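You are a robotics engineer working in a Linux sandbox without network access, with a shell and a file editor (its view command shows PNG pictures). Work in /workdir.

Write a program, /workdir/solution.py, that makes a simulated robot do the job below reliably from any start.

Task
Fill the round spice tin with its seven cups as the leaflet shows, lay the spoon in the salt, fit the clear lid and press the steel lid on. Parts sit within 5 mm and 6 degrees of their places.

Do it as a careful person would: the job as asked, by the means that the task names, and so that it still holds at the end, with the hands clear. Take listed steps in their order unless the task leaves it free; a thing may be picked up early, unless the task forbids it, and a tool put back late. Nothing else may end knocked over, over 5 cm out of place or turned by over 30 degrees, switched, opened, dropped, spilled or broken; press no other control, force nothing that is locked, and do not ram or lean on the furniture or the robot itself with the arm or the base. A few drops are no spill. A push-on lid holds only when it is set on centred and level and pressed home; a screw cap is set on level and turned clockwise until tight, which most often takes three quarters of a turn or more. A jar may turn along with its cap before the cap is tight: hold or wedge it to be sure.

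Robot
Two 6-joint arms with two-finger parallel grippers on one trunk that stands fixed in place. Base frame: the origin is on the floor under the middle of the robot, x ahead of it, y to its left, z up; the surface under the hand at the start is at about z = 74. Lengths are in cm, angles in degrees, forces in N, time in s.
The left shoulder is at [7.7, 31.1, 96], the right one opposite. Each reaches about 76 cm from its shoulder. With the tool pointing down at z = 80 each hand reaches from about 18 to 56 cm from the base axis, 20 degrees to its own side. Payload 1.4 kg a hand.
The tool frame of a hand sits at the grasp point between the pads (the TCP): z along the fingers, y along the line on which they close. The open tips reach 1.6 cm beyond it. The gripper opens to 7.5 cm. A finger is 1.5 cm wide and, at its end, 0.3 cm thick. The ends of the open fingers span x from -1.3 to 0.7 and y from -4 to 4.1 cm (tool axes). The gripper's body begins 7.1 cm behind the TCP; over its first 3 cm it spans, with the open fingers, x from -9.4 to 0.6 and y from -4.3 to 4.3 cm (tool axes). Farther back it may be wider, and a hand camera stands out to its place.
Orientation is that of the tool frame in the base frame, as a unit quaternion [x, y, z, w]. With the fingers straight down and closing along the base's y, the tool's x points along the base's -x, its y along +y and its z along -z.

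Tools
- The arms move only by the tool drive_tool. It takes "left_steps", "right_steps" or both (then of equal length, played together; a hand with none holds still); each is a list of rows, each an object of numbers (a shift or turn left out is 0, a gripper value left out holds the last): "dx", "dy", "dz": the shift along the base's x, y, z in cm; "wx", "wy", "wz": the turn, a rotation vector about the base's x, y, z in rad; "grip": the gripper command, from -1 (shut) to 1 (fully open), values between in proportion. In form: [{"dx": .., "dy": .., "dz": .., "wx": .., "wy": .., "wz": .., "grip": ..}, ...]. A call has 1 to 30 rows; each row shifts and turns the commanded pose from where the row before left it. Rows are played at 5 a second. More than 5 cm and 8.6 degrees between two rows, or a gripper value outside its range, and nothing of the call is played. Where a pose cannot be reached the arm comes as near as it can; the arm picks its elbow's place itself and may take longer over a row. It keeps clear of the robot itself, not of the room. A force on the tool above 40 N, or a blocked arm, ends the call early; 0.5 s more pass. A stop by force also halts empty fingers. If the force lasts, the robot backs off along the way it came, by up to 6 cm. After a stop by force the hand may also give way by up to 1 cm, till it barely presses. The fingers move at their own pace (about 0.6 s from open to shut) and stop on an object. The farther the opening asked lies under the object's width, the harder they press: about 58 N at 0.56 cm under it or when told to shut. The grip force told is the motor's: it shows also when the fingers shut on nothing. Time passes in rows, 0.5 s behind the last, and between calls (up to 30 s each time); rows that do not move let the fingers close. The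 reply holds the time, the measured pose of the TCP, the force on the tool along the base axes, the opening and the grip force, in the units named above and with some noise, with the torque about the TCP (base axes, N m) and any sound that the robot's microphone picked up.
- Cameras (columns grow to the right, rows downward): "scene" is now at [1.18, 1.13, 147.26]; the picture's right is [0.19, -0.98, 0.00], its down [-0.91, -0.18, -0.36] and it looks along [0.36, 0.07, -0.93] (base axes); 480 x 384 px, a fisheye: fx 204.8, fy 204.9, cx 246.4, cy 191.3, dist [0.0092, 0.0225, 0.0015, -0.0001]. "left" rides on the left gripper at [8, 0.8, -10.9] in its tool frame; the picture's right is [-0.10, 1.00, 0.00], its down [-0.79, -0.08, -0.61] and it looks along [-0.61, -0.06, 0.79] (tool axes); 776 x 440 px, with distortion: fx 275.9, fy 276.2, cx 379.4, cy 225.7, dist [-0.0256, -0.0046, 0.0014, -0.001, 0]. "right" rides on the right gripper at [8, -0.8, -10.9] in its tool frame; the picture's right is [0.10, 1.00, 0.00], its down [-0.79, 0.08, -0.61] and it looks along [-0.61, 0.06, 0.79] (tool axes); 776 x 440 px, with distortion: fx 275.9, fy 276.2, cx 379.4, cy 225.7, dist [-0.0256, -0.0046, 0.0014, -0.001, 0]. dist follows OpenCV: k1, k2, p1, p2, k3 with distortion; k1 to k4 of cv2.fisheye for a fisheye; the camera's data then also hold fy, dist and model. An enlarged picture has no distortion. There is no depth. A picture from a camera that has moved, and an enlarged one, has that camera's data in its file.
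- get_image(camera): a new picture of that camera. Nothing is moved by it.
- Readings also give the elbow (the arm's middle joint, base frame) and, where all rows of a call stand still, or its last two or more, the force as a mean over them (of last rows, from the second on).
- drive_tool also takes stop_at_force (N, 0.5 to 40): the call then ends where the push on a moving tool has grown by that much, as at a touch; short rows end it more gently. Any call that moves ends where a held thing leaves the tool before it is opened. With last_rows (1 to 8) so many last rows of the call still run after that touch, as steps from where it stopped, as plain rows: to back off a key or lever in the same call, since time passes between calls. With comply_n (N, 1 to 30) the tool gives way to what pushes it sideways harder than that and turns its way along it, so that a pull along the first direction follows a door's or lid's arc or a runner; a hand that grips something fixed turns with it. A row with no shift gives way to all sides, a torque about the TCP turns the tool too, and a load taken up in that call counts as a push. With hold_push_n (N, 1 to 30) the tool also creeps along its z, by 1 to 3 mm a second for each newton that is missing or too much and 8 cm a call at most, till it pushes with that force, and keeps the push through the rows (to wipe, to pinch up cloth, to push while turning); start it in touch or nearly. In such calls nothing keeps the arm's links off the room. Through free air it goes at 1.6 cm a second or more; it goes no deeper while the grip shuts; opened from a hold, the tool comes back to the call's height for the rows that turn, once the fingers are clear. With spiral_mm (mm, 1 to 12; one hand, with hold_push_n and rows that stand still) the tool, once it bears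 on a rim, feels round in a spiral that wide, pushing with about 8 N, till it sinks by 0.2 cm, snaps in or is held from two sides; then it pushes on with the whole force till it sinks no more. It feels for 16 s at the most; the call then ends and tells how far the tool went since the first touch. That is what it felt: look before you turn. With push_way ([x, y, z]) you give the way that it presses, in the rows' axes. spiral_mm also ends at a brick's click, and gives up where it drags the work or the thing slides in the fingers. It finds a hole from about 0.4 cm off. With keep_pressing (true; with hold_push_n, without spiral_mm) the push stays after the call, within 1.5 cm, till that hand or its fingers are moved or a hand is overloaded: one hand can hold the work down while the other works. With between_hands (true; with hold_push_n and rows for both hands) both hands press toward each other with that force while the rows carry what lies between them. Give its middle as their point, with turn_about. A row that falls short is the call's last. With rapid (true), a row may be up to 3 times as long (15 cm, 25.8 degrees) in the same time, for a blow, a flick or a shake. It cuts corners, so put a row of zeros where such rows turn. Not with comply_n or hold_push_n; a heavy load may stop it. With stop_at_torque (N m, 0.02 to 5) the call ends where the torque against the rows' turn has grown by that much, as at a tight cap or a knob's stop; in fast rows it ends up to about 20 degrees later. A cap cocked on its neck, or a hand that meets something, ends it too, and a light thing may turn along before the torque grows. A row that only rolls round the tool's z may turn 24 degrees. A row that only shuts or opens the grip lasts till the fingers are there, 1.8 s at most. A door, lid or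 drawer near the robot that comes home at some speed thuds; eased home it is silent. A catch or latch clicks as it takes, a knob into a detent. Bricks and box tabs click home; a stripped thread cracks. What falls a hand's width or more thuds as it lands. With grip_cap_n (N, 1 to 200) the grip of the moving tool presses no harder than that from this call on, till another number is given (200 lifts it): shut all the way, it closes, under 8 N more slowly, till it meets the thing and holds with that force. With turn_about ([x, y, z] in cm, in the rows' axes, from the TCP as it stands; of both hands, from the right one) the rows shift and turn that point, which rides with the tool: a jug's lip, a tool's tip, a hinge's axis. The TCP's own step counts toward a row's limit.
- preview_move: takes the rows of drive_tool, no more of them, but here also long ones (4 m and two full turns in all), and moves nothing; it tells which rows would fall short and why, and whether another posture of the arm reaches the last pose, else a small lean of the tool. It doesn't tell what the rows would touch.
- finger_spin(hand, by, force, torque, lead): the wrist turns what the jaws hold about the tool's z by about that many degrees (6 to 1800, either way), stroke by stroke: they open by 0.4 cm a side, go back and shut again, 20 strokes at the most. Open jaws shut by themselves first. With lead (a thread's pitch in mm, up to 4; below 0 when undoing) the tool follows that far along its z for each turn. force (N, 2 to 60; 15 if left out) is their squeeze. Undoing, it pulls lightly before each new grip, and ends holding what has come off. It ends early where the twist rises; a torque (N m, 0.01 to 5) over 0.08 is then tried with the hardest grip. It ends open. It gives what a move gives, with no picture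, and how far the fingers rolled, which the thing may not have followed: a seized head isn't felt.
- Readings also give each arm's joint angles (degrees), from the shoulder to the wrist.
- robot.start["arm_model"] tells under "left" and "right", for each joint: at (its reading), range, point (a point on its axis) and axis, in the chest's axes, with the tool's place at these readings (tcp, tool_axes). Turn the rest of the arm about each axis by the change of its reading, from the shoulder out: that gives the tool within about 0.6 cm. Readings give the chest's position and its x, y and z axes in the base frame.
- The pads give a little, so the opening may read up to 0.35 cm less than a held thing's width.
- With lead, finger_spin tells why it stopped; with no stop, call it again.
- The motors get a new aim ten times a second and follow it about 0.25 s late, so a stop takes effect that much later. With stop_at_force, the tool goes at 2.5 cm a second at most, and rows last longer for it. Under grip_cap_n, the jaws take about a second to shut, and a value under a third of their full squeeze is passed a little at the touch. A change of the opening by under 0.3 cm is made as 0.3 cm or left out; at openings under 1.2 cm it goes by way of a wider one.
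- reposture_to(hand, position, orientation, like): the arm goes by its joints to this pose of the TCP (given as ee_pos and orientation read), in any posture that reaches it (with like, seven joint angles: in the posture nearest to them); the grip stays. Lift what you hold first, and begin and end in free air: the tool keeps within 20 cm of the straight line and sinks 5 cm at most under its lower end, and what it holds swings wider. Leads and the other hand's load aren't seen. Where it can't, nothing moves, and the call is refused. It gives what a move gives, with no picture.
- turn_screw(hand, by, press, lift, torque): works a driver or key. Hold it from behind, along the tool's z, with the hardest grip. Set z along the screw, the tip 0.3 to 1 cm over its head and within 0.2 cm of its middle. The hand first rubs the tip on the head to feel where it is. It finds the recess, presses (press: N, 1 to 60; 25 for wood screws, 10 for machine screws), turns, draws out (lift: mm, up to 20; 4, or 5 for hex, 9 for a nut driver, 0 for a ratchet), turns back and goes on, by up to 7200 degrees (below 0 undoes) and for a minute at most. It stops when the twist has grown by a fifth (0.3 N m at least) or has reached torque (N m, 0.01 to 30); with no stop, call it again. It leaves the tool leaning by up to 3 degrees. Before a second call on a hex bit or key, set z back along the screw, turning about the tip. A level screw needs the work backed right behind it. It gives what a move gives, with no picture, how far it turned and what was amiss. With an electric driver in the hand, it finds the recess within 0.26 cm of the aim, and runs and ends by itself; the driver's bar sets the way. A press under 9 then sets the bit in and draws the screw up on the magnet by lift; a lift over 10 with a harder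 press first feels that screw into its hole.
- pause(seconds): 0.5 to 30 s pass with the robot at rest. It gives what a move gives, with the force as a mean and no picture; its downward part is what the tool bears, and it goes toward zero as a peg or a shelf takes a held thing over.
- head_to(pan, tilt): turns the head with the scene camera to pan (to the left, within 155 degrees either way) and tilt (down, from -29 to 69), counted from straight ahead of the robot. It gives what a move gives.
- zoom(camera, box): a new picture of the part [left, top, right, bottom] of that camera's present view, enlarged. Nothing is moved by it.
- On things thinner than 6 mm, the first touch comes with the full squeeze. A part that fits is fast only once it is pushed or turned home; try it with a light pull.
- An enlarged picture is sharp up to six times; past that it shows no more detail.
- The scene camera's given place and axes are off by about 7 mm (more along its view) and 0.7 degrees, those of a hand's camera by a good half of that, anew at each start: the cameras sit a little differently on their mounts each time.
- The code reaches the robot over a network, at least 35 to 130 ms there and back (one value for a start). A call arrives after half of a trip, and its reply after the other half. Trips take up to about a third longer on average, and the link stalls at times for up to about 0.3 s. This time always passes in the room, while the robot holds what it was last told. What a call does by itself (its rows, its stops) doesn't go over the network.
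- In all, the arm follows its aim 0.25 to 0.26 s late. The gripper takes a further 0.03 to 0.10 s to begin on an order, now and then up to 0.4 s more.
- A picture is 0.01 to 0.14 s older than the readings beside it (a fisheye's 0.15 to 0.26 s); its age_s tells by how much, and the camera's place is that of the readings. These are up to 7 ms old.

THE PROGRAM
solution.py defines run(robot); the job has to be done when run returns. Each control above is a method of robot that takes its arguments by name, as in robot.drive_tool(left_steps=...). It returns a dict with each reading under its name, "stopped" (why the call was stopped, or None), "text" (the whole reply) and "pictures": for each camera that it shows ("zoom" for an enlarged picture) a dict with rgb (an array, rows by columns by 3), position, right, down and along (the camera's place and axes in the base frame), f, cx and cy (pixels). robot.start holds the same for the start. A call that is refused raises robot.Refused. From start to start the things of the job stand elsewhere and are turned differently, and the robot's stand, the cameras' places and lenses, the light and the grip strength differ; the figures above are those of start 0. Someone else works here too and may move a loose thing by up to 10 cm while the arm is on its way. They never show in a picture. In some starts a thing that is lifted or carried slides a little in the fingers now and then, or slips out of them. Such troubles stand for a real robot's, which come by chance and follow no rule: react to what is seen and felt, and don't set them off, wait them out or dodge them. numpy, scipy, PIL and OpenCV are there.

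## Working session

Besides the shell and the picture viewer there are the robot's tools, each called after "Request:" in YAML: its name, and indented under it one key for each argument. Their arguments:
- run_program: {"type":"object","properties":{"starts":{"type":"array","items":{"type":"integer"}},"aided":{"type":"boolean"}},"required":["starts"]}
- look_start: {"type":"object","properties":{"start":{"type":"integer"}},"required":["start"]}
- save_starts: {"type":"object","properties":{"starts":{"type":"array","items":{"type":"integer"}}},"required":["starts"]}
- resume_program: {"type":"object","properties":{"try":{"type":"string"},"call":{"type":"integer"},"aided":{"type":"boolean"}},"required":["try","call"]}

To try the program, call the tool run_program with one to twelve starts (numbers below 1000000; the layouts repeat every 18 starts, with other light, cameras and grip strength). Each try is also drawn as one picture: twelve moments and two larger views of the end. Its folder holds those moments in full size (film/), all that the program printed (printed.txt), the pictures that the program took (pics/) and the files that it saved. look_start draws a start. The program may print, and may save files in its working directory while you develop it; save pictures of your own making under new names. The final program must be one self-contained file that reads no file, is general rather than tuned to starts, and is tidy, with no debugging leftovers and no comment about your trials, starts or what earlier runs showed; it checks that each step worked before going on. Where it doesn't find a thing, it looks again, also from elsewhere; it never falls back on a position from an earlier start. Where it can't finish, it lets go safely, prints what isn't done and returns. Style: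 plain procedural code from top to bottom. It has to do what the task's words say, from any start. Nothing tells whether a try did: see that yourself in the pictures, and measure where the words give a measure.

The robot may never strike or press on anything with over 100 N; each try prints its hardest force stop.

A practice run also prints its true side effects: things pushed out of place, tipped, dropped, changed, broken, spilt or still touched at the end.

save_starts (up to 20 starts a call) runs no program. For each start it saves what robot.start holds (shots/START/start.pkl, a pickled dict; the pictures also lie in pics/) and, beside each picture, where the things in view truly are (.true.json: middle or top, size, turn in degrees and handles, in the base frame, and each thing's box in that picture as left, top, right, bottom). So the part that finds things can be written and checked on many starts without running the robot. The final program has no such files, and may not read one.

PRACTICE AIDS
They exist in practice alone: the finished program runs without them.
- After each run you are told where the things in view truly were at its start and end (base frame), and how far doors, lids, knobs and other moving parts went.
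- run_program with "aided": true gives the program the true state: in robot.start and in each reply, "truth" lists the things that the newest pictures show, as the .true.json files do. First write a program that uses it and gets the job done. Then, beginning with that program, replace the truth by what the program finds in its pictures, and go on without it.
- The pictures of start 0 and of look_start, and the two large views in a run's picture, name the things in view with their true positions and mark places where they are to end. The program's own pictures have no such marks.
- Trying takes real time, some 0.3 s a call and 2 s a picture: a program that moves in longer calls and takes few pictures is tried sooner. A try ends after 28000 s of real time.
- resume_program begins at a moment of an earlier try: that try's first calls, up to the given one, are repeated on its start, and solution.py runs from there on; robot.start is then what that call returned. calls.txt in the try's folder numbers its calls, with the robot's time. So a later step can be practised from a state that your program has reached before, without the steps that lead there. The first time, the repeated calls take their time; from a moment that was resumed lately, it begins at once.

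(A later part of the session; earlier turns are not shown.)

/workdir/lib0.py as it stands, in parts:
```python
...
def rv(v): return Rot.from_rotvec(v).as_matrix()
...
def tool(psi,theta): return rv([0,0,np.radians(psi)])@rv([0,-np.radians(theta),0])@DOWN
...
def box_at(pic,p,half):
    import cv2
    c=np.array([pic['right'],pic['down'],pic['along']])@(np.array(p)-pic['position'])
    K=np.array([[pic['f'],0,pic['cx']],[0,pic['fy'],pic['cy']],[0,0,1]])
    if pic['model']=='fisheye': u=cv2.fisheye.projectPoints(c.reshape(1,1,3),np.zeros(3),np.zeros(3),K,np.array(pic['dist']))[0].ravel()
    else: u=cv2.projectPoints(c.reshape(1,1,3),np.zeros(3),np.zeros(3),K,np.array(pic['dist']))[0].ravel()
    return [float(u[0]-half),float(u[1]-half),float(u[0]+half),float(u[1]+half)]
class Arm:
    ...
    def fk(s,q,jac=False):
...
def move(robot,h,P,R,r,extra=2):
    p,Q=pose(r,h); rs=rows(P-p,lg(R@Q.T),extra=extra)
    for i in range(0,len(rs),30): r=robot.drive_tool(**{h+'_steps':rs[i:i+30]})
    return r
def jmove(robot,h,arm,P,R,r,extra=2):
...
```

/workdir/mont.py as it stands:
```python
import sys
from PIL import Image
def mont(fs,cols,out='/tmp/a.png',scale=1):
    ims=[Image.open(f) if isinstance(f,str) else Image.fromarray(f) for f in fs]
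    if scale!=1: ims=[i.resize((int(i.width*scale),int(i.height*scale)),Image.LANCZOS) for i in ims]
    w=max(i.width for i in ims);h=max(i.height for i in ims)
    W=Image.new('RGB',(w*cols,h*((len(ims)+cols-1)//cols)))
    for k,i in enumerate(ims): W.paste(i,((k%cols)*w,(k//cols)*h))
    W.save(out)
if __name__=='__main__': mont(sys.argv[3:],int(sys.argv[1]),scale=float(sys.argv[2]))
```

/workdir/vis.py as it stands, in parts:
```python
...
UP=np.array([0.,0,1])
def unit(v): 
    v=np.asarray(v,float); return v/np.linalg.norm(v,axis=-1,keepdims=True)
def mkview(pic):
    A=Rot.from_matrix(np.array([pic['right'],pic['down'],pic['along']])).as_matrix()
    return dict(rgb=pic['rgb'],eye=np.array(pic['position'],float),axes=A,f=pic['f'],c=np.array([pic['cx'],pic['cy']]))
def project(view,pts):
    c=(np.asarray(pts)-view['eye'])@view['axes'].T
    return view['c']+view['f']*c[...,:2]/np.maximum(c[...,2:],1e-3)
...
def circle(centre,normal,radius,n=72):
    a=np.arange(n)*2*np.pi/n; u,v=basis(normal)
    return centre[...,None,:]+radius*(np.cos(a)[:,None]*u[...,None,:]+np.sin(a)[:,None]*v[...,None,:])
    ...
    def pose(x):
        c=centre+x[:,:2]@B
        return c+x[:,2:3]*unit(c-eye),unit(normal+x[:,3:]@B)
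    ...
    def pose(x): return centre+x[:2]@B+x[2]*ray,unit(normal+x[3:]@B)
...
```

View /tmp/a.png

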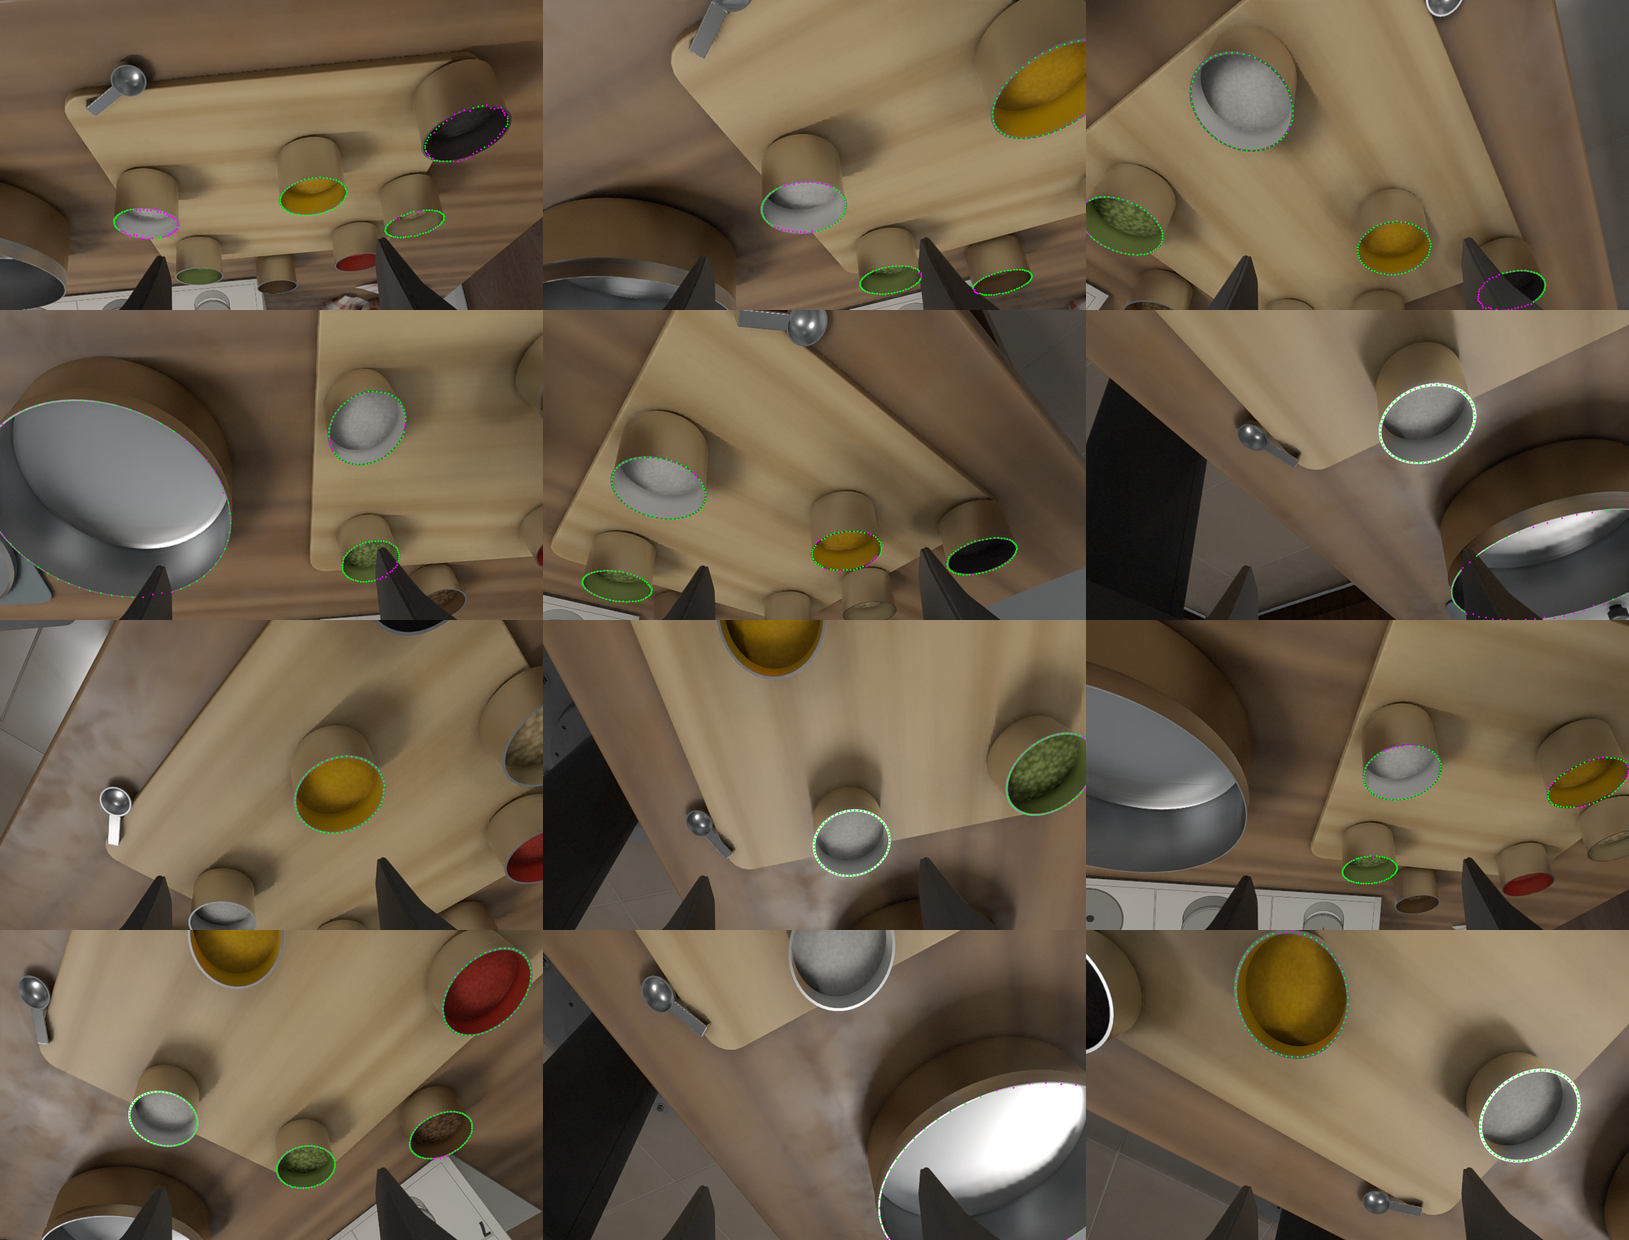

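```bash
cd /workdir; cat > c2.py <<'E'
from lib0 import *
from vis import *
import sys
# gravity torque shapes: point masses along the chain
def torques(arm,q):
    x,R,J,P=arm.fk(q,True); A=J[3:].T
    masses=[(1,(P[1]+P[2])/2,1.3),(2,(P[2]+P[3])/2,1.0),(3,(P[3]+P[4])/2,0.45),(4,P[5],0.4),(5,x+R@[-4,0,-9],0.7)]
    return np.array([sum(A[i]@np.cross(c-P[i],[0,0,-9.81*m]) for k,c,m in masses if k>=i)/100 for i in range(6)])
def ptdist(view,c,n,rad,q):
    d=np.c_[(q-view['c'])/view['f'],np.ones(len(q))]@view['axes']
    p=view['eye']+d*(((c-view['eye'])@n)/(d@n))[:,None]
    return project(view,c+rad*unit(p-c))
def load(run,hand):
    st,L=pickle.load(open(f'runs/{run}/fits.pkl','rb'))
    arm=Arm(st['arm_model'][hand]); D=[]
    for h,r,pic,rims in L:
        if h!=hand: continue
        rims=[f for f in rims if f['cover']>0.6 and f['rms']<0.3]
        if not rims: continue
        q=np.array(r[h+'_joint angles'])[[0,1,3,4,5,6]]
        x,R,J,P=arm.fk(q,True)
        D.append(dict(v=mkview(pic),rims=rims,q=q,x=x,R=R,A=J[3:].T,P=P,tau=torques(arm,q),r=r))
    return D
def corrected(d,dq,cam,base=np.zeros(6)):
    R=np.eye(3);t=np.zeros(3)
    for i in range(5,-1,-1):
        Q=rv(d['A'][i]*np.radians(dq[i])); R=Q@R; t=Q@(t-d['P'][i])+d['P'][i]
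    Q=rv(np.radians(base[3:])); R=Q@R; t=Q@(t-d['P'][0])+d['P'][0]+base[:3]
    v=dict(d['v']); v['eye']=R@(v['eye']+d['R']@cam[:3])+t; v['axes']=v['axes']@rv(d['R']@np.radians(cam[3:])).T@R.T
    return v,R,t
def resid(d,v,rad):
    out=[]
    for f in d['rims']:
        k=np.where(f['w']>0)[0][::4]
        out.append(((ptdist(v,f['true'],UP,f['rad']+rad[int(f['rad']>3)],f['q'][k])-f['q'][k])*f['d'][k]).sum(1))
    return np.concatenate(out)
if __name__=='__main__':
  for run in ('006_start8','006_start15'):
    for hand in ('left','right'):
        D=load(run,hand)
        for mode in ('off','off+sag','off+sag+lash','all'):
            def mk(x,d):
                dq=x[:6]+(x[14:20]*d['tau'] if 'sag' in mode or mode=='all' else 0)+(x[20:26]*np.tanh(d['tau']/0.03) if 'lash' in mode or mode=='all' else 0)
                v=corrected(d,dq,x[6:12],x[26:32] if mode=='all' else np.zeros(6))[0]
                return v
            def fun(x): return np.concatenate([resid(d,mk(x,d),x[12:14]) for d in D]+[x*0.3])
            s=least_squares(fun,np.zeros(32),loss='soft_l1',f_scale=2,max_nfev=15); x=s.x
            print(run,hand,len(D),mode,'rms px %.2f'%np.sqrt((s.fun**2).mean()),'off',x[:6],'cam',x[6:12],'rad',x[12:14])
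            if mode!='off': print('      sag',x[14:20],'lash',x[20:26],'base',x[26:])
E
time python3 c2.py
```

```text
006_start8 left 24 off rms px 4.30 off [ 0.55 -0.36  0.67 -1.92 -0.99  7.76] cam [-0.74  2.4  -0.18 -0.1   0.05 10.1 ] rad [-0.02 -0.18]
006_start8 left 24 off+sag rms px 2.30 off [ 0.53 -5.05  2.9  -3.15 -0.94  1.51] cam [-0.52  0.95  0.49 -0.39  0.25  3.9 ] rad [-0.02 -0.09]
      sag [0.   0.23 0.03 0.45 2.61 2.3 ] lash [0. 0. 0. 0. 0. 0.] base [0. 0. 0. 0. 0. 0.]
006_start8 left 24 off+sag+lash rms px 2.14 off [ 0.47 -2.5   1.61 -3.09 -1.    3.95] cam [-0.57  1.48  0.55 -0.33  0.06  6.38] rad [-0.02 -0.09]
      sag [-0.    0.22 -0.03  0.56  1.89  0.1 ] lash [-0.   -2.49  1.53  0.07  0.2   1.07] base [0. 0. 0. 0. 0. 0.]
006_start8 left 24 all rms px 1.30 off [-0.11 -0.11  0.76 -2.95 -1.26 -8.26] cam [-0.31 -0.95  0.88 -0.18  0.04 -5.35] rad [-0.01 -0.03]
      sag [ 0.    0.06 -0.21  1.09  2.21  0.11] lash [-0.   -0.11  0.76  0.06  0.11  1.03] base [-1.12 -0.1   0.3  -0.05 -1.47  0.15]
006_start8 right 10 off rms px 1.16 off [ 0.62  0.2  -0.03 -0.72  1.3  -2.48] cam [ 0.17  0.36 -0.33 -0.19  0.08  2.18] rad [-0.01 -0.07]
006_start8 right 10 off+sag rms px 0.94 off [ 0.81 -1.68  1.18 -1.34  1.42 -0.57] cam [-0.05  0.09 -0.07  0.12  0.42  0.44] rad [-0.01 -0.06]
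      sag [-0.    0.09 -0.04  0.57  0.61 -0.4 ] lash [0. 0. 0. 0. 0. 0.] base [0. 0. 0. 0. 0. 0.]
006_start8 right 10 off+sag+lash rms px 0.93 off [ 0.81 -0.88  0.23 -0.33  1.41 -0.24] cam [0.   0.04 0.   0.12 0.43 0.24] rad [-0.01 -0.06]
      sag [-0.    0.09  0.07  0.44  0.8  -0.19] lash [  0.    -0.88   0.23  -0.82  -0.05 -22.1 ] base [0. 0. 0. 0. 0. 0.]
006_start8 right 10 all rms px 0.87 off [ 0.35  0.63 -0.27 -0.6   1.53  0.32] cam [ 0.19  0.08  0.98  0.4   0.12 -0.29] rad [-0.01 -0.03]
      sag [ 0.    0.07  0.21  1.12  4.19 -0.2 ] lash [  0.     0.63  -0.27  -1.12  -0.14 -32.05] base [-0.31 -0.11  1.    1.81 -1.52  0.35]
006_start15 left 23 off rms px 1.74 off [ 0.52  0.06  0.27 -0.48  1.02 -3.59] cam [ 0.4  -0.78 -0.17  0.23  0.11 -2.45] rad [-0.01 -0.  ]
006_start15 left 23 off+sag rms px 1.70 off [ 0.53 -0.36  0.86 -0.29  1.05  1.07] cam [0.39 0.24 0.08 0.18 0.03 2.23] rad [-0.01  0.03]
      sag [ 0.    0.02 -0.14  0.52  0.57  0.27] lash [0. 0. 0. 0. 0. 0.] base [0. 0. 0. 0. 0. 0.]
006_start15 left 23 off+sag+lash rms px 1.66 off [ 0.54 -0.19  0.39 -0.37  1.05 -1.88] cam [ 0.42 -0.41  0.09  0.21  0.01 -0.72] rad [-0.01  0.03]
      sag [ 0.    0.02 -0.12  0.46  0.49  0.  ] lash [ 0.   -0.19  0.39  0.08  0.02  0.7 ] base [0. 0. 0. 0. 0. 0.]
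006_start15 left 23 all rms px 1.15 off [ 0.13  0.17  0.69 -0.28  1.01  3.59] cam [ 0.16  0.84 -0.14  0.24  0.37  4.92] rad [-0.01 -0.04]
      sag [ 0.    0.06 -0.14  0.38  0.53 -0.06] lash [ 0.    0.17  0.69  0.05  0.15 -1.54] base [ 0.23 -0.34 -0.46 -0.31 -1.71 -0.14]
006_start15 right 8 off rms px 1.91 off [-0.71  0.49  0.88  0.46  1.22 -1.74] cam [-0.4   0.85 -0.58  0.07  0.11  4.35] rad [0.02 0.  ]
006_start15 right 8 off+sag rms px 1.57 off [-0.54 -0.5  -1.64  1.29  1.27  1.43] cam [-0.34  0.34  0.2   0.39  0.05  1.49] rad [-0.   -0.01]
      sag [-0.    0.06  0.28  0.9   0.85  0.01] lash [0. 0. 0. 0. 0. 0.] base [0. 0. 0. 0. 0. 0.]
006_start15 right 8 off+sag+lash rms px 4.77 off [ 0.24 -0.2  -0.8   0.63  0.85  1.8 ] cam [-0.66  0.2   0.97  1.54  0.18  1.79] rad [ 0.01 -0.01]
      sag [ 0.   -0.    0.15  2.61 -0.97  0.  ] lash [-0.   -0.2  -0.8   0.63  0.18  0.04] base [0. 0. 0. 0. 0. 0.]
006_start15 right 8 all rms px 0.45 off [ 0.13 -0.51  1.15  0.74  1.67  1.05] cam [ 0.24  0.39  1.12  0.36 -0.86  2.63] rad [-0.02 -0.02]
      sag [ 0.    0.1  -0.11  1.43  4.42 -0.11] lash [-0.   -0.51  1.15  0.52 -0.15 -3.94] base [ 1.18  0.42  1.21  0.94 -0.13  0.13]
real	0m19.402s
user	0m32.440s
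sys	0m0.080s
```

```bash
cd /workdir; cat > t1.py <<'E'
from lib0 import *
from vis import *
from mont import mont
ims=[]
for run in ('006_start8','006_start15'):
    st,out=pickle.load(open(f'runs/{run}/data.pkl','rb'))
    for k in (1,4,30):
        h,r,pic=out[k]; v=mkview(pic); p,R=pose(r,h)
        for s in (-1,1):
            u=project(v,p+R@[0.6,3.75*s,1.6]); 
            x,y=int(u[0])-50,int(u[1])-40
            im=np.zeros((100,100,3),np.uint8); c=pic['rgb'][y:y+100,x:x+100]; im[:c.shape[0],:c.shape[1]]=c
            im=cv2.resize((255*(im/255)**0.55).astype(np.uint8),None,fx=2.6,fy=2.6,interpolation=cv2.INTER_CUBIC)
            for t in ([0.6,3.75*s,1.6],[0.6,4.05*s,1.6],[0.6,3.75*s,0.6],[-0.6,3.75*s,1.6]):
                w=(project(v,p+R@t)-[x,y]+.5)*2.6; cv2.circle(im,tuple(w.astype(int)),2,(255,0,0),-1)
            ims.append(im)
        print(h,R.T@(v['eye']-p),v['f'],c[-5:,45:55].mean((0,1)))
mont(ims,6)
E
python3 t1.py
```

```text
left [  7.97   0.77 -11.01] 595.0 [37.16 39.04 37.04]
left [  7.95   0.79 -11.  ] 595.0 [36.04 37.38 35.1 ]
right [  7.95  -0.75 -11.01] 595.0 [23.18 22.12 19.36]
left [  7.96   0.82 -11.01] 595.0 [87.64 70.08 45.9 ]
left [  7.91   0.81 -11.01] 595.0 [54.06 37.32 24.46]
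right [  7.99  -0.71 -11.03] 595.0 [40.96 40.64 35.8 ]
```

View /tmp/a.png

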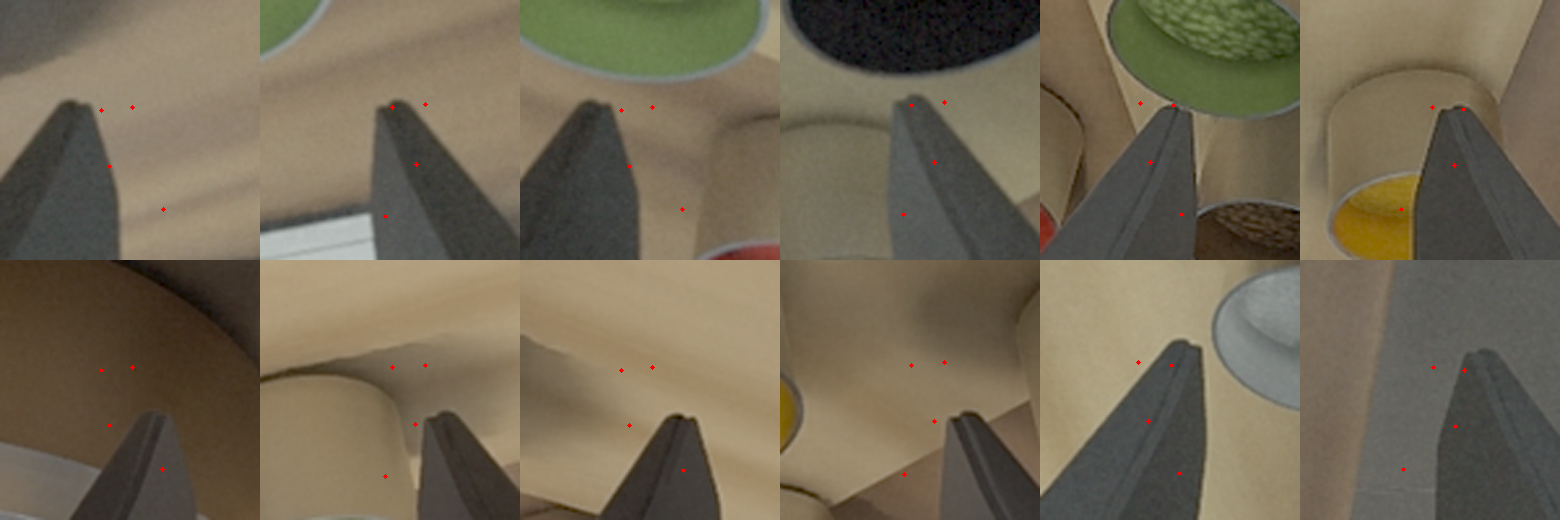

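```bash
cd /workdir; cat > e4.py <<'E'
def run(robot):
    r=robot.head_to(pan=0,tilt=45)
    T={t['name']:t for t in robot.start['truth']}
    arm=Arm(robot.start['arm_model']['right'])
    tin=np.array(T['round spice tin']['centre'])
    r=jmove(robot,'right',arm,np.array([52,tin[1]-1,99.]),tool(0,22),r)
    pic=robot.get_image(camera='right')
    L=[t for t in pic['truth'] if 'leaflet' in t['name']]
    c=np.array(L[0]['centre']); a=np.radians(L[0]['yaw']); u=np.array([np.cos(a),np.sin(a),0])
    r=jmove(robot,'right',arm,c+[-16,0,12],tool(np.degrees(a)+90,50),r)
    pic=robot.get_image(camera='right')['pictures']['right']
    out=[robot.zoom(camera='right',box=box_at(pic,c+[-2,0,-1],h))['pictures']['zoom'] for h in (150,45)]
    out.append(robot.zoom(camera='right',box=box_at(pic,c+[-2,0,-1]-13*u,45))['pictures']['zoom'])
    pickle.dump((L,out),open('leaf.pkl','wb'))
E
cat lib0.py e4.py > solution.py
```

```text
(no output)
```

Request:
run_program:
  starts: [0]
  aided: true

```text
start 0: the program crashed; ended at 9 s after 6 calls; force stops 0; side effects: none; picture: runs/007_start0/film.png
truly, at the start (base frame, cm): round spice tin middle [43.5, -12.0, 77.4], turned -90.0 degrees; salt cup middle [27.2, 22.9, 76.8], turned -97.0 degrees; turmeric cup middle [37.8, 16.3, 76.8], turned 177.0 degrees; chilli cup middle [59.4, 26.2, 76.0], turned -12.0 degrees; fennel cup middle [49.0, 7.5, 76.8], turned -90.0 degrees; mustard cup middle [27.6, 31.8, 76.5], turned 11.0 degrees; coriander cup middle [49.8, 27.8, 76.8], turned -106.0 degrees; cumin cup middle [51.0, 17.7, 76.8], turned 158.0 degrees; little spice spoon middle [27.7, 3.9, 75.2], turned 149.0 degrees; clear inner lid middle [34.7, -56.6, 75.5], turned 24.0 degrees; spice tin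 lid middle [46.3, -33.1, 76.1], turned 89.0 degrees; square beech board middle [40.0, 16.5, 74.4], turned -90.0 degrees; grey drying mat middle [41.4, -41.5, 74.2], turned -91.0 degrees; spice tin leaflet middle [72.5, -15.3, 87.3], turned -88.0 degrees
truly, at the end (base frame, cm): round spice tin middle [43.5, -12.0, 77.4], turned -90.0 degrees; salt cup middle [27.2, 22.9, 76.8], turned -97.0 degrees; turmeric cup middle [37.8, 16.3, 76.8], turned 177.0 degrees; chilli cup middle [59.4, 26.2, 76.0], turned -12.0 degrees; fennel cup middle [49.0, 7.5, 76.8], turned -90.0 degrees; mustard cup middle [27.6, 31.8, 76.5], turned 11.0 degrees; coriander cup middle [49.8, 27.8, 76.8], turned -106.0 degrees; cumin cup middle [51.0, 17.7, 76.8], turned 158.0 degrees; little spice spoon middle [27.7, 3.9, 75.2], turned 149.0 degrees; spice tin lid middle [46.3, -33.1, 76.1], turned 89.0 degrees; spice tin leaflet middle [72.5, -15.3, 87.3], turned -88.0 degrees; grey drying mat middle [41.4, -41.5, 74.2], turned -91.0 degrees; square beech board middle [40.0, 16.5, 74.4], turned -90.0 degrees
Traceback (most recent call last):
  File "solution.py", line 76, in run
    out=[robot.zoom(camera='right',box=box_at(pic,c+[-2,0,-1],h))['pictures']['zoom'] for h in (150,45)]
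         ~~~~~~~~~~^^^^^^^^^^^^^^^^^^^^^^^^^^^^^^^^^^^^^^^^^^^^^^
Refused: -41.296810202024645 is not a number from 0 to 440
```

```bash
cd /workdir; python3 -c "
from PIL import Image
import glob,numpy as np
from mont import mont
fs=sorted(glob.glob('runs/007*/pics/*zoom.png'))
mont([(255*(np.array(Image.open(f).convert('RGB').rotate(180))/255)**0.7).astype('uint8') for f in fs],2)"
```

```text
Traceback (most recent call last):
  File "<string>", line 6, in <module>
    mont([(255*(np.array(Image.open(f).convert('RGB').rotate(180))/255)**0.7).astype('uint8') for f in fs],2)
    ~~~~^^^^^^^^^^^^^^^^^^^^^^^^^^^^^^^^^^^^^^^^^^^^^^^^^^^^^^^^^^^^^^^^^^^^^^^^^^^^^^^^^^^^^^^^^^^^^^^^^^^^^
  File "/workdir/mont.py", line 6, in mont
    w=max(i.width for i in ims);h=max(i.height for i in ims)
ValueError: max() iterable argument is empty
```

View /tmp/a.png

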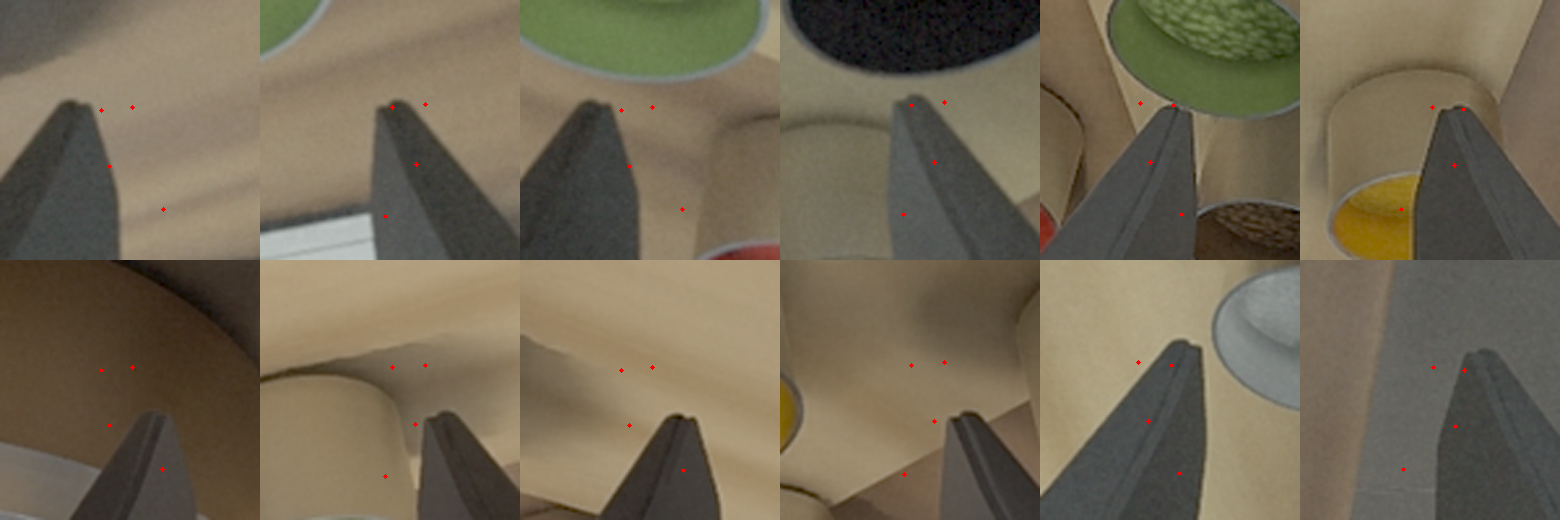

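```bash
cd /workdir; cat >> lib0.py <<'E'
def zoom_at(robot,cam,pic,p,half):
    h,w=pic['rgb'].shape[:2]; b=box_at(pic,p,half)
    hx=half*(w/h if cam!='scene' else 1); cx=np.clip((b[0]+b[2])/2,hx,w-hx); cy=np.clip((b[1]+b[3])/2,half,h-half)
    return robot.zoom(camera=cam,box=[float(cx-hx),float(cy-half),float(cx+hx),float(cy+half)])['pictures']['zoom']
E
cat > e4.py <<'E'
def run(robot):
    D={}
    r=robot.head_to(pan=-3,tilt=56)
    arms={h:Arm(robot.start['arm_model'][h]) for h in ('left','right')}
    for h,s in (('left',1),('right',-1)):
        r=jmove(robot,h,arms[h],np.array([14,s*52,97.]),tool(s*70,0),r)
    g=robot.get_image(camera='scene'); pic=g['pictures']['scene']; D['scene']=pic
    T={t['name']:t for t in g['truth']}; D['truth']=T
    D['tiles']=[zoom_at(robot,'scene',pic,[x,y,77],hf) for x,hf in ((31,56),(59,46)) for y in (36,6,-24,-56)]
    D['wide']=zoom_at(robot,'scene',pic,[42,5,77],100)
    for n in ('spice tin leaflet','little spice spoon','round spice tin','clear inner lid','spice tin lid'):
        if n in T: D[n]=zoom_at(robot,'scene',pic,T[n]['centre'],36 if 'leaf' in n else 30)
    D['hand']=[]
    for h,n,views in (('left','little spice spoon',((-30,10,11),(-110,0,7))),('right','clear inner lid',((-20,22,10),)),('right','spice tin lid',((0,20,10),)),('right','round spice tin',((20,20,13),))):
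        for psi,th,up in views:
            R=tool(psi,th); P=np.array(T[n]['centre'])+[0,0,up]
            r=jmove(robot,h,arms[h],P+[0,0,7],R,r); r=move(robot,h,P,R,r)
            hp=robot.get_image(camera=h)['pictures'][h]
            D['hand'].append((h,n,r,zoom_at(robot,h,hp,T[n]['centre'],60 if 'spoon' in n else 150),zoom_at(robot,h,hp,P+R@[0,0,1],60)))
            r=move(robot,h,P+[0,0,7],R,r)
        if h=='left': r=jmove(robot,h,arms[h],np.array([14,52,97.]),tool(70,0),r)
    if 'spice tin leaflet' in T:
        L=T['spice tin leaflet']; c=np.array(L['centre']); a=np.radians(L['yaw']); u=np.array([np.cos(a),np.sin(a),0])
        r=jmove(robot,'right',arms['right'],c+[-16,0,12],tool(np.degrees(a)+90,50),r)
        pic=robot.get_image(camera='right')['pictures']['right']
        D['leaf']=[zoom_at(robot,'right',pic,c+[-2,0,-1],h) for h in (130,45)]
    pickle.dump((robot.start,D),open('data.pkl','wb'))
E
cat lib0.py e4.py > solution.py
```

```text
(no output)
```

Request:
run_program:
  starts: [0,2,6,7,9,12,13]
  aided: true

```text
start 0: the program ran to its end; ended at 57 s after 50 calls; force stops 0; side effects: none; picture: runs/008_start0/film.png
truly, at the start (base frame, cm): round spice tin middle [43.5, -12.0, 77.4], turned -90.0 degrees; salt cup middle [27.2, 22.9, 76.8], turned -97.0 degrees; turmeric cup middle [37.8, 16.3, 76.8], turned 177.0 degrees; chilli cup middle [59.4, 26.2, 76.0], turned -12.0 degrees; fennel cup middle [49.0, 7.5, 76.8], turned -90.0 degrees; mustard cup middle [27.6, 31.8, 76.5], turned 11.0 degrees; coriander cup middle [49.8, 27.8, 76.8], turned -106.0 degrees; cumin cup middle [51.0, 17.7, 76.8], turned 158.0 degrees; little spice spoon middle [27.7, 3.9, 75.2], turned 149.0 degrees; clear inner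 lid middle [34.7, -56.6, 75.5], turned 24.0 degrees; spice tin lid middle [46.3, -33.1, 76.1], turned 89.0 degrees; square beech board middle [40.0, 16.5, 74.4], turned -90.0 degrees; grey drying mat middle [41.4, -41.5, 74.2], turned -91.0 degrees; spice tin leaflet middle [72.5, -15.3, 87.3], turned -88.0 degrees
truly, at the end (base frame, cm): round spice tin middle [43.5, -12.0, 77.4], turned -90.0 degrees; salt cup middle [27.2, 22.9, 76.8], turned -97.0 degrees; turmeric cup middle [37.8, 16.3, 76.8], turned 177.0 degrees; chilli cup middle [59.4, 26.2, 76.0], turned -12.0 degrees; fennel cup middle [49.0, 7.5, 76.8], turned -90.0 degrees; mustard cup middle [27.6, 31.8, 76.5], turned 11.0 degrees; coriander cup middle [49.8, 27.8, 76.8], turned -106.0 degrees; cumin cup middle [51.0, 17.7, 76.8], turned 158.0 degrees; little spice spoon middle [27.7, 3.9, 75.2], turned 149.0 degrees; clear inner lid middle [34.7, -56.6, 75.5], turned 24.0 degrees; spice tin lid middle [46.3, -33.1, 76.1], turned 89.0 degrees; spice tin leaflet middle [72.5, -15.3, 87.3], turned -88.0 degrees; square beech board middle [40.0, 16.5, 74.4], turned -90.0 degrees; grey drying mat middle [41.4, -41.5, 74.2], turned -91.0 degrees

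start 2: the program ran to its end; ended at 55 s after 48 calls; force stops 0; side effects: none; picture: runs/008_start2/film.png
truly, at the start (base frame, cm): round spice tin middle [53.5, -2.0, 77.4], turned -90.0 degrees; salt cup middle [50.0, 17.5, 76.8], turned -90.0 degrees; turmeric cup middle [41.0, 26.5, 76.8], turned -90.0 degrees; chilli cup middle [59.0, 35.5, 76.8], turned -90.0 degrees; fennel cup middle [59.0, 17.5, 76.8], turned -90.0 degrees; mustard cup middle [52.9, 43.3, 76.0], turned -12.0 degrees; coriander cup middle [41.3, 40.3, 76.8], turned -9.0 degrees; cumin cup middle [63.4, 27.3, 76.8], turned -18.0 degrees; little spice spoon middle [39.7, 12.4, 75.0], turned 157.0 degrees; clear inner lid middle [39.8, -49.3, 75.5], turned 8.0 degrees; spice tin lid middle [54.7, -24.9, 76.1], turned 91.0 degrees; grey drying mat middle [50.1, -33.4, 74.2], turned -89.0 degrees; square beech board middle [50.0, 26.5, 74.4], turned -90.0 degrees
truly, at the end (base frame, cm): round spice tin middle [53.5, -2.0, 77.4], turned -90.0 degrees; salt cup middle [50.0, 17.5, 76.8], turned -90.0 degrees; turmeric cup middle [41.0, 26.5, 76.8], turned -90.0 degrees; chilli cup middle [59.0, 35.5, 76.8], turned -90.0 degrees; fennel cup middle [59.0, 17.5, 76.8], turned -90.0 degrees; mustard cup middle [52.9, 43.3, 76.0], turned -12.0 degrees; coriander cup middle [41.3, 40.3, 76.8], turned -9.0 degrees; cumin cup middle [63.4, 27.3, 76.8], turned -18.0 degrees; little spice spoon middle [39.7, 12.4, 75.0], turned 157.0 degrees; clear inner lid middle [39.8, -49.3, 75.5], turned 8.0 degrees; spice tin lid middle [54.7, -24.9, 76.1], turned 91.0 degrees; spice tin leaflet middle [84.2, 4.6, 87.3], turned -87.0 degrees; square beech board middle [50.0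, 26.5, 74.4], turned -90.0 degrees; grey drying mat middle [50.1, -33.4, 74.2], turned -89.0 degrees

start 6: the program ran to its end; ended at 56 s after 50 calls; force stops 0; side effects: none; picture: runs/008_start6/film.png
truly, at the start (base frame, cm): round spice tin middle [51.7, -24.2, 77.4], turned -88.0 degrees; salt cup middle [50.0, -2.5, 76.8], turned -90.0 degrees; turmeric cup middle [41.0, 6.5, 76.8], turned -90.0 degrees; chilli cup middle [68.3, 16.8, 76.0], turned -66.0 degrees; fennel cup middle [59.0, -2.5, 76.8], turned -90.0 degrees; mustard cup middle [58.5, 4.7, 76.8], turned -100.0 degrees; coriander cup middle [51.9, 12.9, 76.8], turned -103.0 degrees; cumin cup middle [68.9, 7.4, 76.0], turned 161.0 degrees; little spice spoon middle [44.4, -8.1, 74.7], turned -1.0 degrees; clear inner lid middle [50.5, -69.1, 75.5], turned 147.0 degrees; spice tin lid middle [56.0, -46.8, 76.1], turned 178.0 degrees
truly, at the end (base frame, cm): round spice tin middle [51.7, -24.2, 77.4], turned -88.0 degrees; salt cup middle [50.0, -2.5, 76.8], turned -90.0 degrees; turmeric cup middle [41.0, 6.5, 76.8], turned -90.0 degrees; chilli cup middle [68.3, 16.8, 76.0], turned -66.0 degrees; fennel cup middle [59.0, -2.5, 76.8], turned -90.0 degrees; mustard cup middle [58.5, 4.7, 76.8], turned -100.0 degrees; coriander cup middle [51.9, 12.9, 76.8], turned -103.0 degrees; cumin cup middle [68.9, 7.4, 76.0], turned 161.0 degrees; little spice spoon middle [44.4, -8.1, 74.7], turned -1.0 degrees; spice tin lid middle [56.0, -46.8, 76.1], turned 178.0 degrees; spice tin leaflet middle [83.9, -23.9, 87.3], turned -101.0 degrees; square beech board middle [50.0, 6.5, 74.4], turned -90.0 degrees; grey drying mat middle [52.6, -58.9, 74.2], turned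 -94.0 degrees

start 7: the program ran to its end; ended at 54 s after 50 calls; force stops 0; side effects: none; picture: runs/008_start7/film.png
truly, at the start (base frame, cm): round spice tin middle [50.5, -23.7, 77.4], turned -90.0 degrees; salt cup middle [49.9, -0.5, 76.8], turned -90.0 degrees; turmeric cup middle [38.6, 10.7, 76.8], turned -172.0 degrees; chilli cup middle [70.3, 12.7, 76.0], turned -151.0 degrees; fennel cup middle [63.2, 1.5, 76.8], turned -180.0 degrees; mustard cup middle [38.2, 21.1, 76.8], turned -169.0 degrees; coriander cup middle [50.4, 13.0, 76.8], turned -56.0 degrees; cumin cup middle [58.9, 8.4, 76.8], turned -90.0 degrees; little spice spoon middle [43.1, -4.7, 75.2], turned -128.0 degrees; clear inner lid middle [42.0, -71.8, 75.5], turned 174.0 degrees; spice tin lid middle [53.1, -49.2, 76.1], turned 21.0 degrees; grey drying mat middle [52.5, -56.7, 74.2], turned -92.0 degrees
truly, at the end (base frame, cm): round spice tin middle [50.5, -23.7, 77.4], turned -90.0 degrees; salt cup middle [49.9, -0.5, 76.8], turned -90.0 degrees; turmeric cup middle [38.6, 10.7, 76.8], turned -172.0 degrees; chilli cup middle [70.3, 12.7, 76.0], turned -151.0 degrees; fennel cup middle [63.2, 1.5, 76.8], turned -180.0 degrees; mustard cup middle [38.2, 21.1, 76.8], turned -169.0 degrees; coriander cup middle [50.4, 13.0, 76.8], turned -56.0 degrees; cumin cup middle [58.9, 8.4, 76.8], turned -90.0 degrees; little spice spoon middle [43.1, -4.7, 75.2], turned -128.0 degrees; clear inner lid middle [42.0, -71.8, 75.5], turned 174.0 degrees; spice tin lid middle [53.1, -49.2, 76.1], turned 21.0 degrees; spice tin leaflet middle [82.3, -17.0, 87.3], turned -85.0 degrees; square beech board middle [49.9, 8.5, 74.4], turned -90.0 degrees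; grey drying mat middle [52.5, -56.7, 74.2], turned -92.0 degrees

start 9: the program ran to its end; ended at 60 s after 49 calls; force stops 0; side effects: none; picture: runs/008_start9/film.png
truly, at the start (base frame, cm): round spice tin middle [48.5, -7.0, 77.4], turned -90.0 degrees; salt cup middle [40.9, 6.8, 76.7], turned -108.0 degrees; turmeric cup middle [36.0, 21.5, 76.8], turned -90.0 degrees; chilli cup middle [54.2, 27.2, 76.8], turned -143.0 degrees; fennel cup middle [61.6, 14.1, 76.3], turned 88.0 degrees; mustard cup middle [33.2, 37.5, 76.4], turned -119.0 degrees; coriander cup middle [51.1, 37.5, 76.4], turned 55.0 degrees; cumin cup middle [64.9, 25.6, 76.0], turned -87.0 degrees; little spice spoon middle [31.0, 15.2, 74.9], turned 48.0 degrees; clear inner lid middle [40.9, -55.5, 75.5], turned -106.0 degrees; spice tin lid middle [43.2, -30.8, 76.1], turned -147.0 degrees; square beech board middle [45.0, 21.5, 74.4], turned -90.0 degrees; grey drying mat middle [45.0, -38.1, 74.2], turned -90.0 degrees
truly, at the end (base frame, cm): round spice tin middle [48.5, -7.0, 77.4], turned -90.0 degrees; salt cup middle [40.9, 6.8, 76.7], turned -108.0 degrees; turmeric cup middle [36.0, 21.5, 76.8], turned -90.0 degrees; chilli cup middle [54.2, 27.2, 76.8], turned -143.0 degrees; fennel cup middle [61.6, 14.1, 76.3], turned 88.0 degrees; mustard cup middle [33.2, 37.5, 76.4], turned -119.0 degrees; coriander cup middle [51.1, 37.5, 76.4], turned 55.0 degrees; cumin cup middle [64.9, 25.6, 76.0], turned -87.0 degrees; little spice spoon middle [31.0, 15.2, 74.9], turned 48.0 degrees; clear inner lid middle [40.9, -55.5, 75.5], turned -106.0 degrees; spice tin lid middle [43.2, -30.8, 76.1], turned -147.0 degrees; spice tin leaflet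 middle [78.9, -7.2, 87.3], turned -87.0 degrees; square beech board middle [45.0, 21.5, 74.4], turned -90.0 degrees; grey drying mat middle [45.0, -38.1, 74.2], turned -90.0 degrees

start 12: the program ran to its end; ended at 62 s after 50 calls; force stops 0; side effects: none; picture: runs/008_start12/film.png
truly, at the start (base frame, cm): round spice tin middle [37.9, -24.8, 77.4], turned -89.0 degrees; salt cup middle [35.0, -2.5, 76.8], turned -90.0 degrees; turmeric cup middle [27.9, 5.0, 76.8], turned 104.0 degrees; chilli cup middle [44.0, 15.5, 76.8], turned -90.0 degrees; fennel cup middle [44.0, -2.5, 76.8], turned -90.0 degrees; mustard cup middle [27.4, 16.0, 76.8], turned -94.0 degrees; coriander cup middle [35.9, 22.4, 76.4], turned -13.0 degrees; cumin cup middle [48.7, 7.0, 76.8], turned -34.0 degrees; little spice spoon middle [21.7, -8.1, 74.5], turned 162.0 degrees; clear inner lid middle [36.4, -68.9, 75.5], turned -113.0 degrees; spice tin lid middle [42.0, -46.5, 76.1], turned 90.0 degrees; grey drying mat middle [37.2, -55.0, 74.2], turned -90.0 degrees; spice tin leaflet middle [69.3, -25.3, 87.3], turned -83.0 degrees; square beech board middle [35.0, 6.5, 74.4], turned -90.0 degrees
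truly, at the end (base frame, cm): round spice tin middle [37.9, -24.8, 77.4], turned -89.0 degrees; salt cup middle [35.0, -2.5, 76.8], turned -90.0 degrees; turmeric cup middle [27.9, 5.0, 76.8], turned 104.0 degrees; chilli cup middle [44.0, 15.5, 76.8], turned -90.0 degrees; fennel cup middle [44.0, -2.5, 76.8], turned -90.0 degrees; mustard cup middle [27.4, 16.0, 76.8], turned -94.0 degrees; coriander cup middle [35.9, 22.4, 76.4], turned -13.0 degrees; cumin cup middle [48.7, 7.0, 76.8], turned -34.0 degrees; little spice spoon middle [21.7, -8.1, 74.5], turned 162.0 degrees; clear inner lid middle [36.4, -68.9, 75.5], turned -113.0 degrees; spice tin lid middle [42.0, -46.5, 76.1], turned 90.0 degrees; spice tin leaflet middle [69.3, -25.3, 87.3], turned -83.0 degrees; grey drying mat middle [37.2, -55.0, 74.2], turned -90.0 degrees; square beech board middle [35.0, 6.5, 74.4], turned -90.0 degrees

start 13: the program ran to its end; ended at 60 s after 49 calls; force stops 0; side effects: none; picture: runs/008_start13/film.png
truly, at the start (base frame, cm): round spice tin middle [53.5, -12.0, 77.4], turned -90.0 degrees; salt cup middle [57.2, 10.1, 76.8], turned -67.0 degrees; turmeric cup middle [45.0, 15.7, 76.8], turned -110.0 degrees; chilli cup middle [58.7, 21.1, 76.8], turned 94.0 degrees; fennel cup middle [66.6, 14.2, 76.3], turned -4.0 degrees; mustard cup middle [38.7, 24.7, 76.8], turned 64.0 degrees; coriander cup middle [49.5, 32.6, 76.4], turned 10.0 degrees; cumin cup middle [69.8, 24.5, 76.0], turned -133.0 degrees; little spice spoon middle [41.0, 2.3, 74.8], turned 41.0 degrees; clear inner lid middle [41.5, -59.7, 75.5], turned -74.0 degrees; spice tin lid middle [54.0, -32.4, 76.1], turned -91.0 degrees; square beech board middle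 [50.0, 16.5, 74.4], turned -90.0 degrees
truly, at the end (base frame, cm): round spice tin middle [53.5, -12.0, 77.4], turned -90.0 degrees; salt cup middle [57.2, 10.1, 76.8], turned -67.0 degrees; turmeric cup middle [45.0, 15.7, 76.8], turned -110.0 degrees; chilli cup middle [58.7, 21.1, 76.8], turned 94.0 degrees; fennel cup middle [66.6, 14.2, 76.3], turned -4.0 degrees; mustard cup middle [38.7, 24.7, 76.8], turned 64.0 degrees; coriander cup middle [49.5, 32.6, 76.4], turned 10.0 degrees; cumin cup middle [69.8, 24.5, 76.0], turned -133.0 degrees; little spice spoon middle [41.0, 2.3, 74.8], turned 41.0 degrees; clear inner lid middle [41.5, -59.7, 75.5], turned -74.0 degrees; spice tin lid middle [54.0, -32.4, 76.1], turned -91.0 degrees; spice tin leaflet middle [81.8, -13.0, 87.3], turned -89.0 degrees; square beech board middle [50.0, 16.5, 74.4], turned -90.0 degrees; grey drying mat middle [52.2, -43.2, 74.2], turned -92.0 degrees
```

```bash
cd /workdir; cat > v1.py <<'E'
import pickle,glob,numpy as np
from mont import mont
Ds=[pickle.load(open(f,'rb'))[1] for f in sorted(glob.glob('runs/008*/data.pkl'))]
g=lambda im:(255*(im/255)**0.7).astype('uint8')
mont([g(D['spice tin leaflet']['rgb']) for D in Ds if 'spice tin leaflet' in D],4,'/tmp/b.png',0.8)
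mont([g(p['rgb'][::-1,::-1]) for p in Ds[0]['leaf']],2)
E
python3 v1.py
```

```text
Traceback (most recent call last):
  File "/workdir/v1.py", line 5, in <module>
    mont([g(D['spice tin leaflet']['rgb']) for D in Ds if 'spice tin leaflet' in D],4,'/tmp/b.png',0.8)
    ~~~~^^^^^^^^^^^^^^^^^^^^^^^^^^^^^^^^^^^^^^^^^^^^^^^^^^^^^^^^^^^^^^^^^^^^^^^^^^^^^^^^^^^^^^^^^^^^^^^
  File "/workdir/mont.py", line 6, in mont
    w=max(i.width for i in ims);h=max(i.height for i in ims)
ValueError: max() iterable argument is empty
```

View /tmp/a.png

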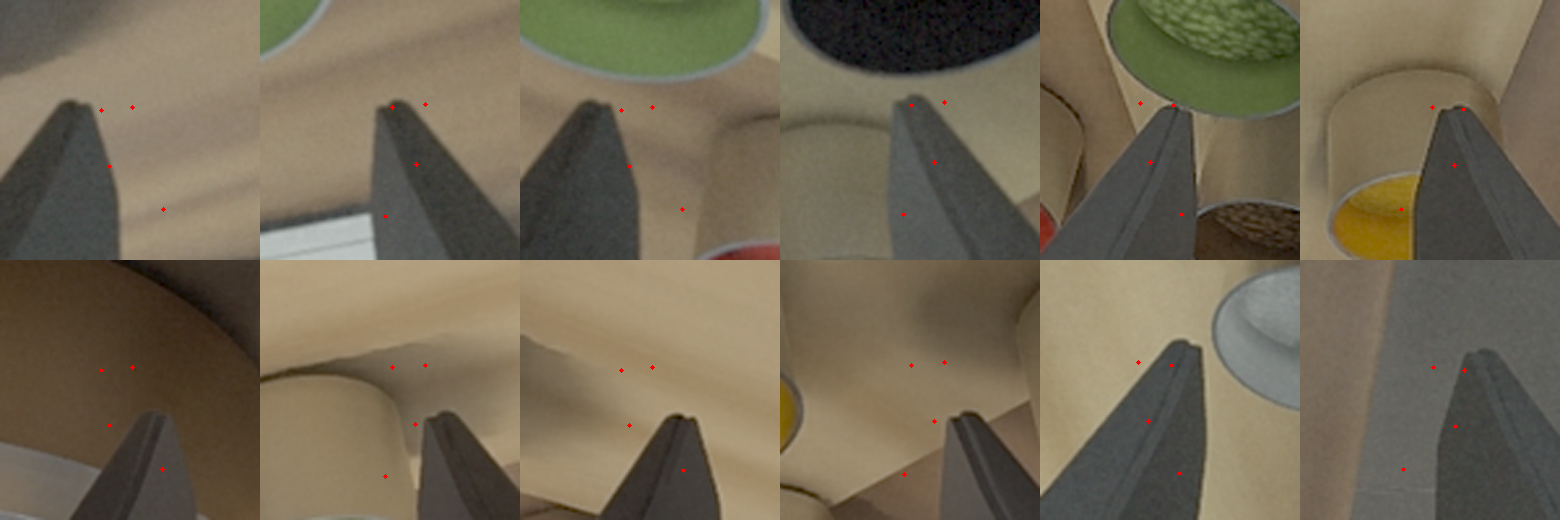

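View /tmp/b.png

```text
The path /tmp/b.png does not exist. Please provide a valid path.
```

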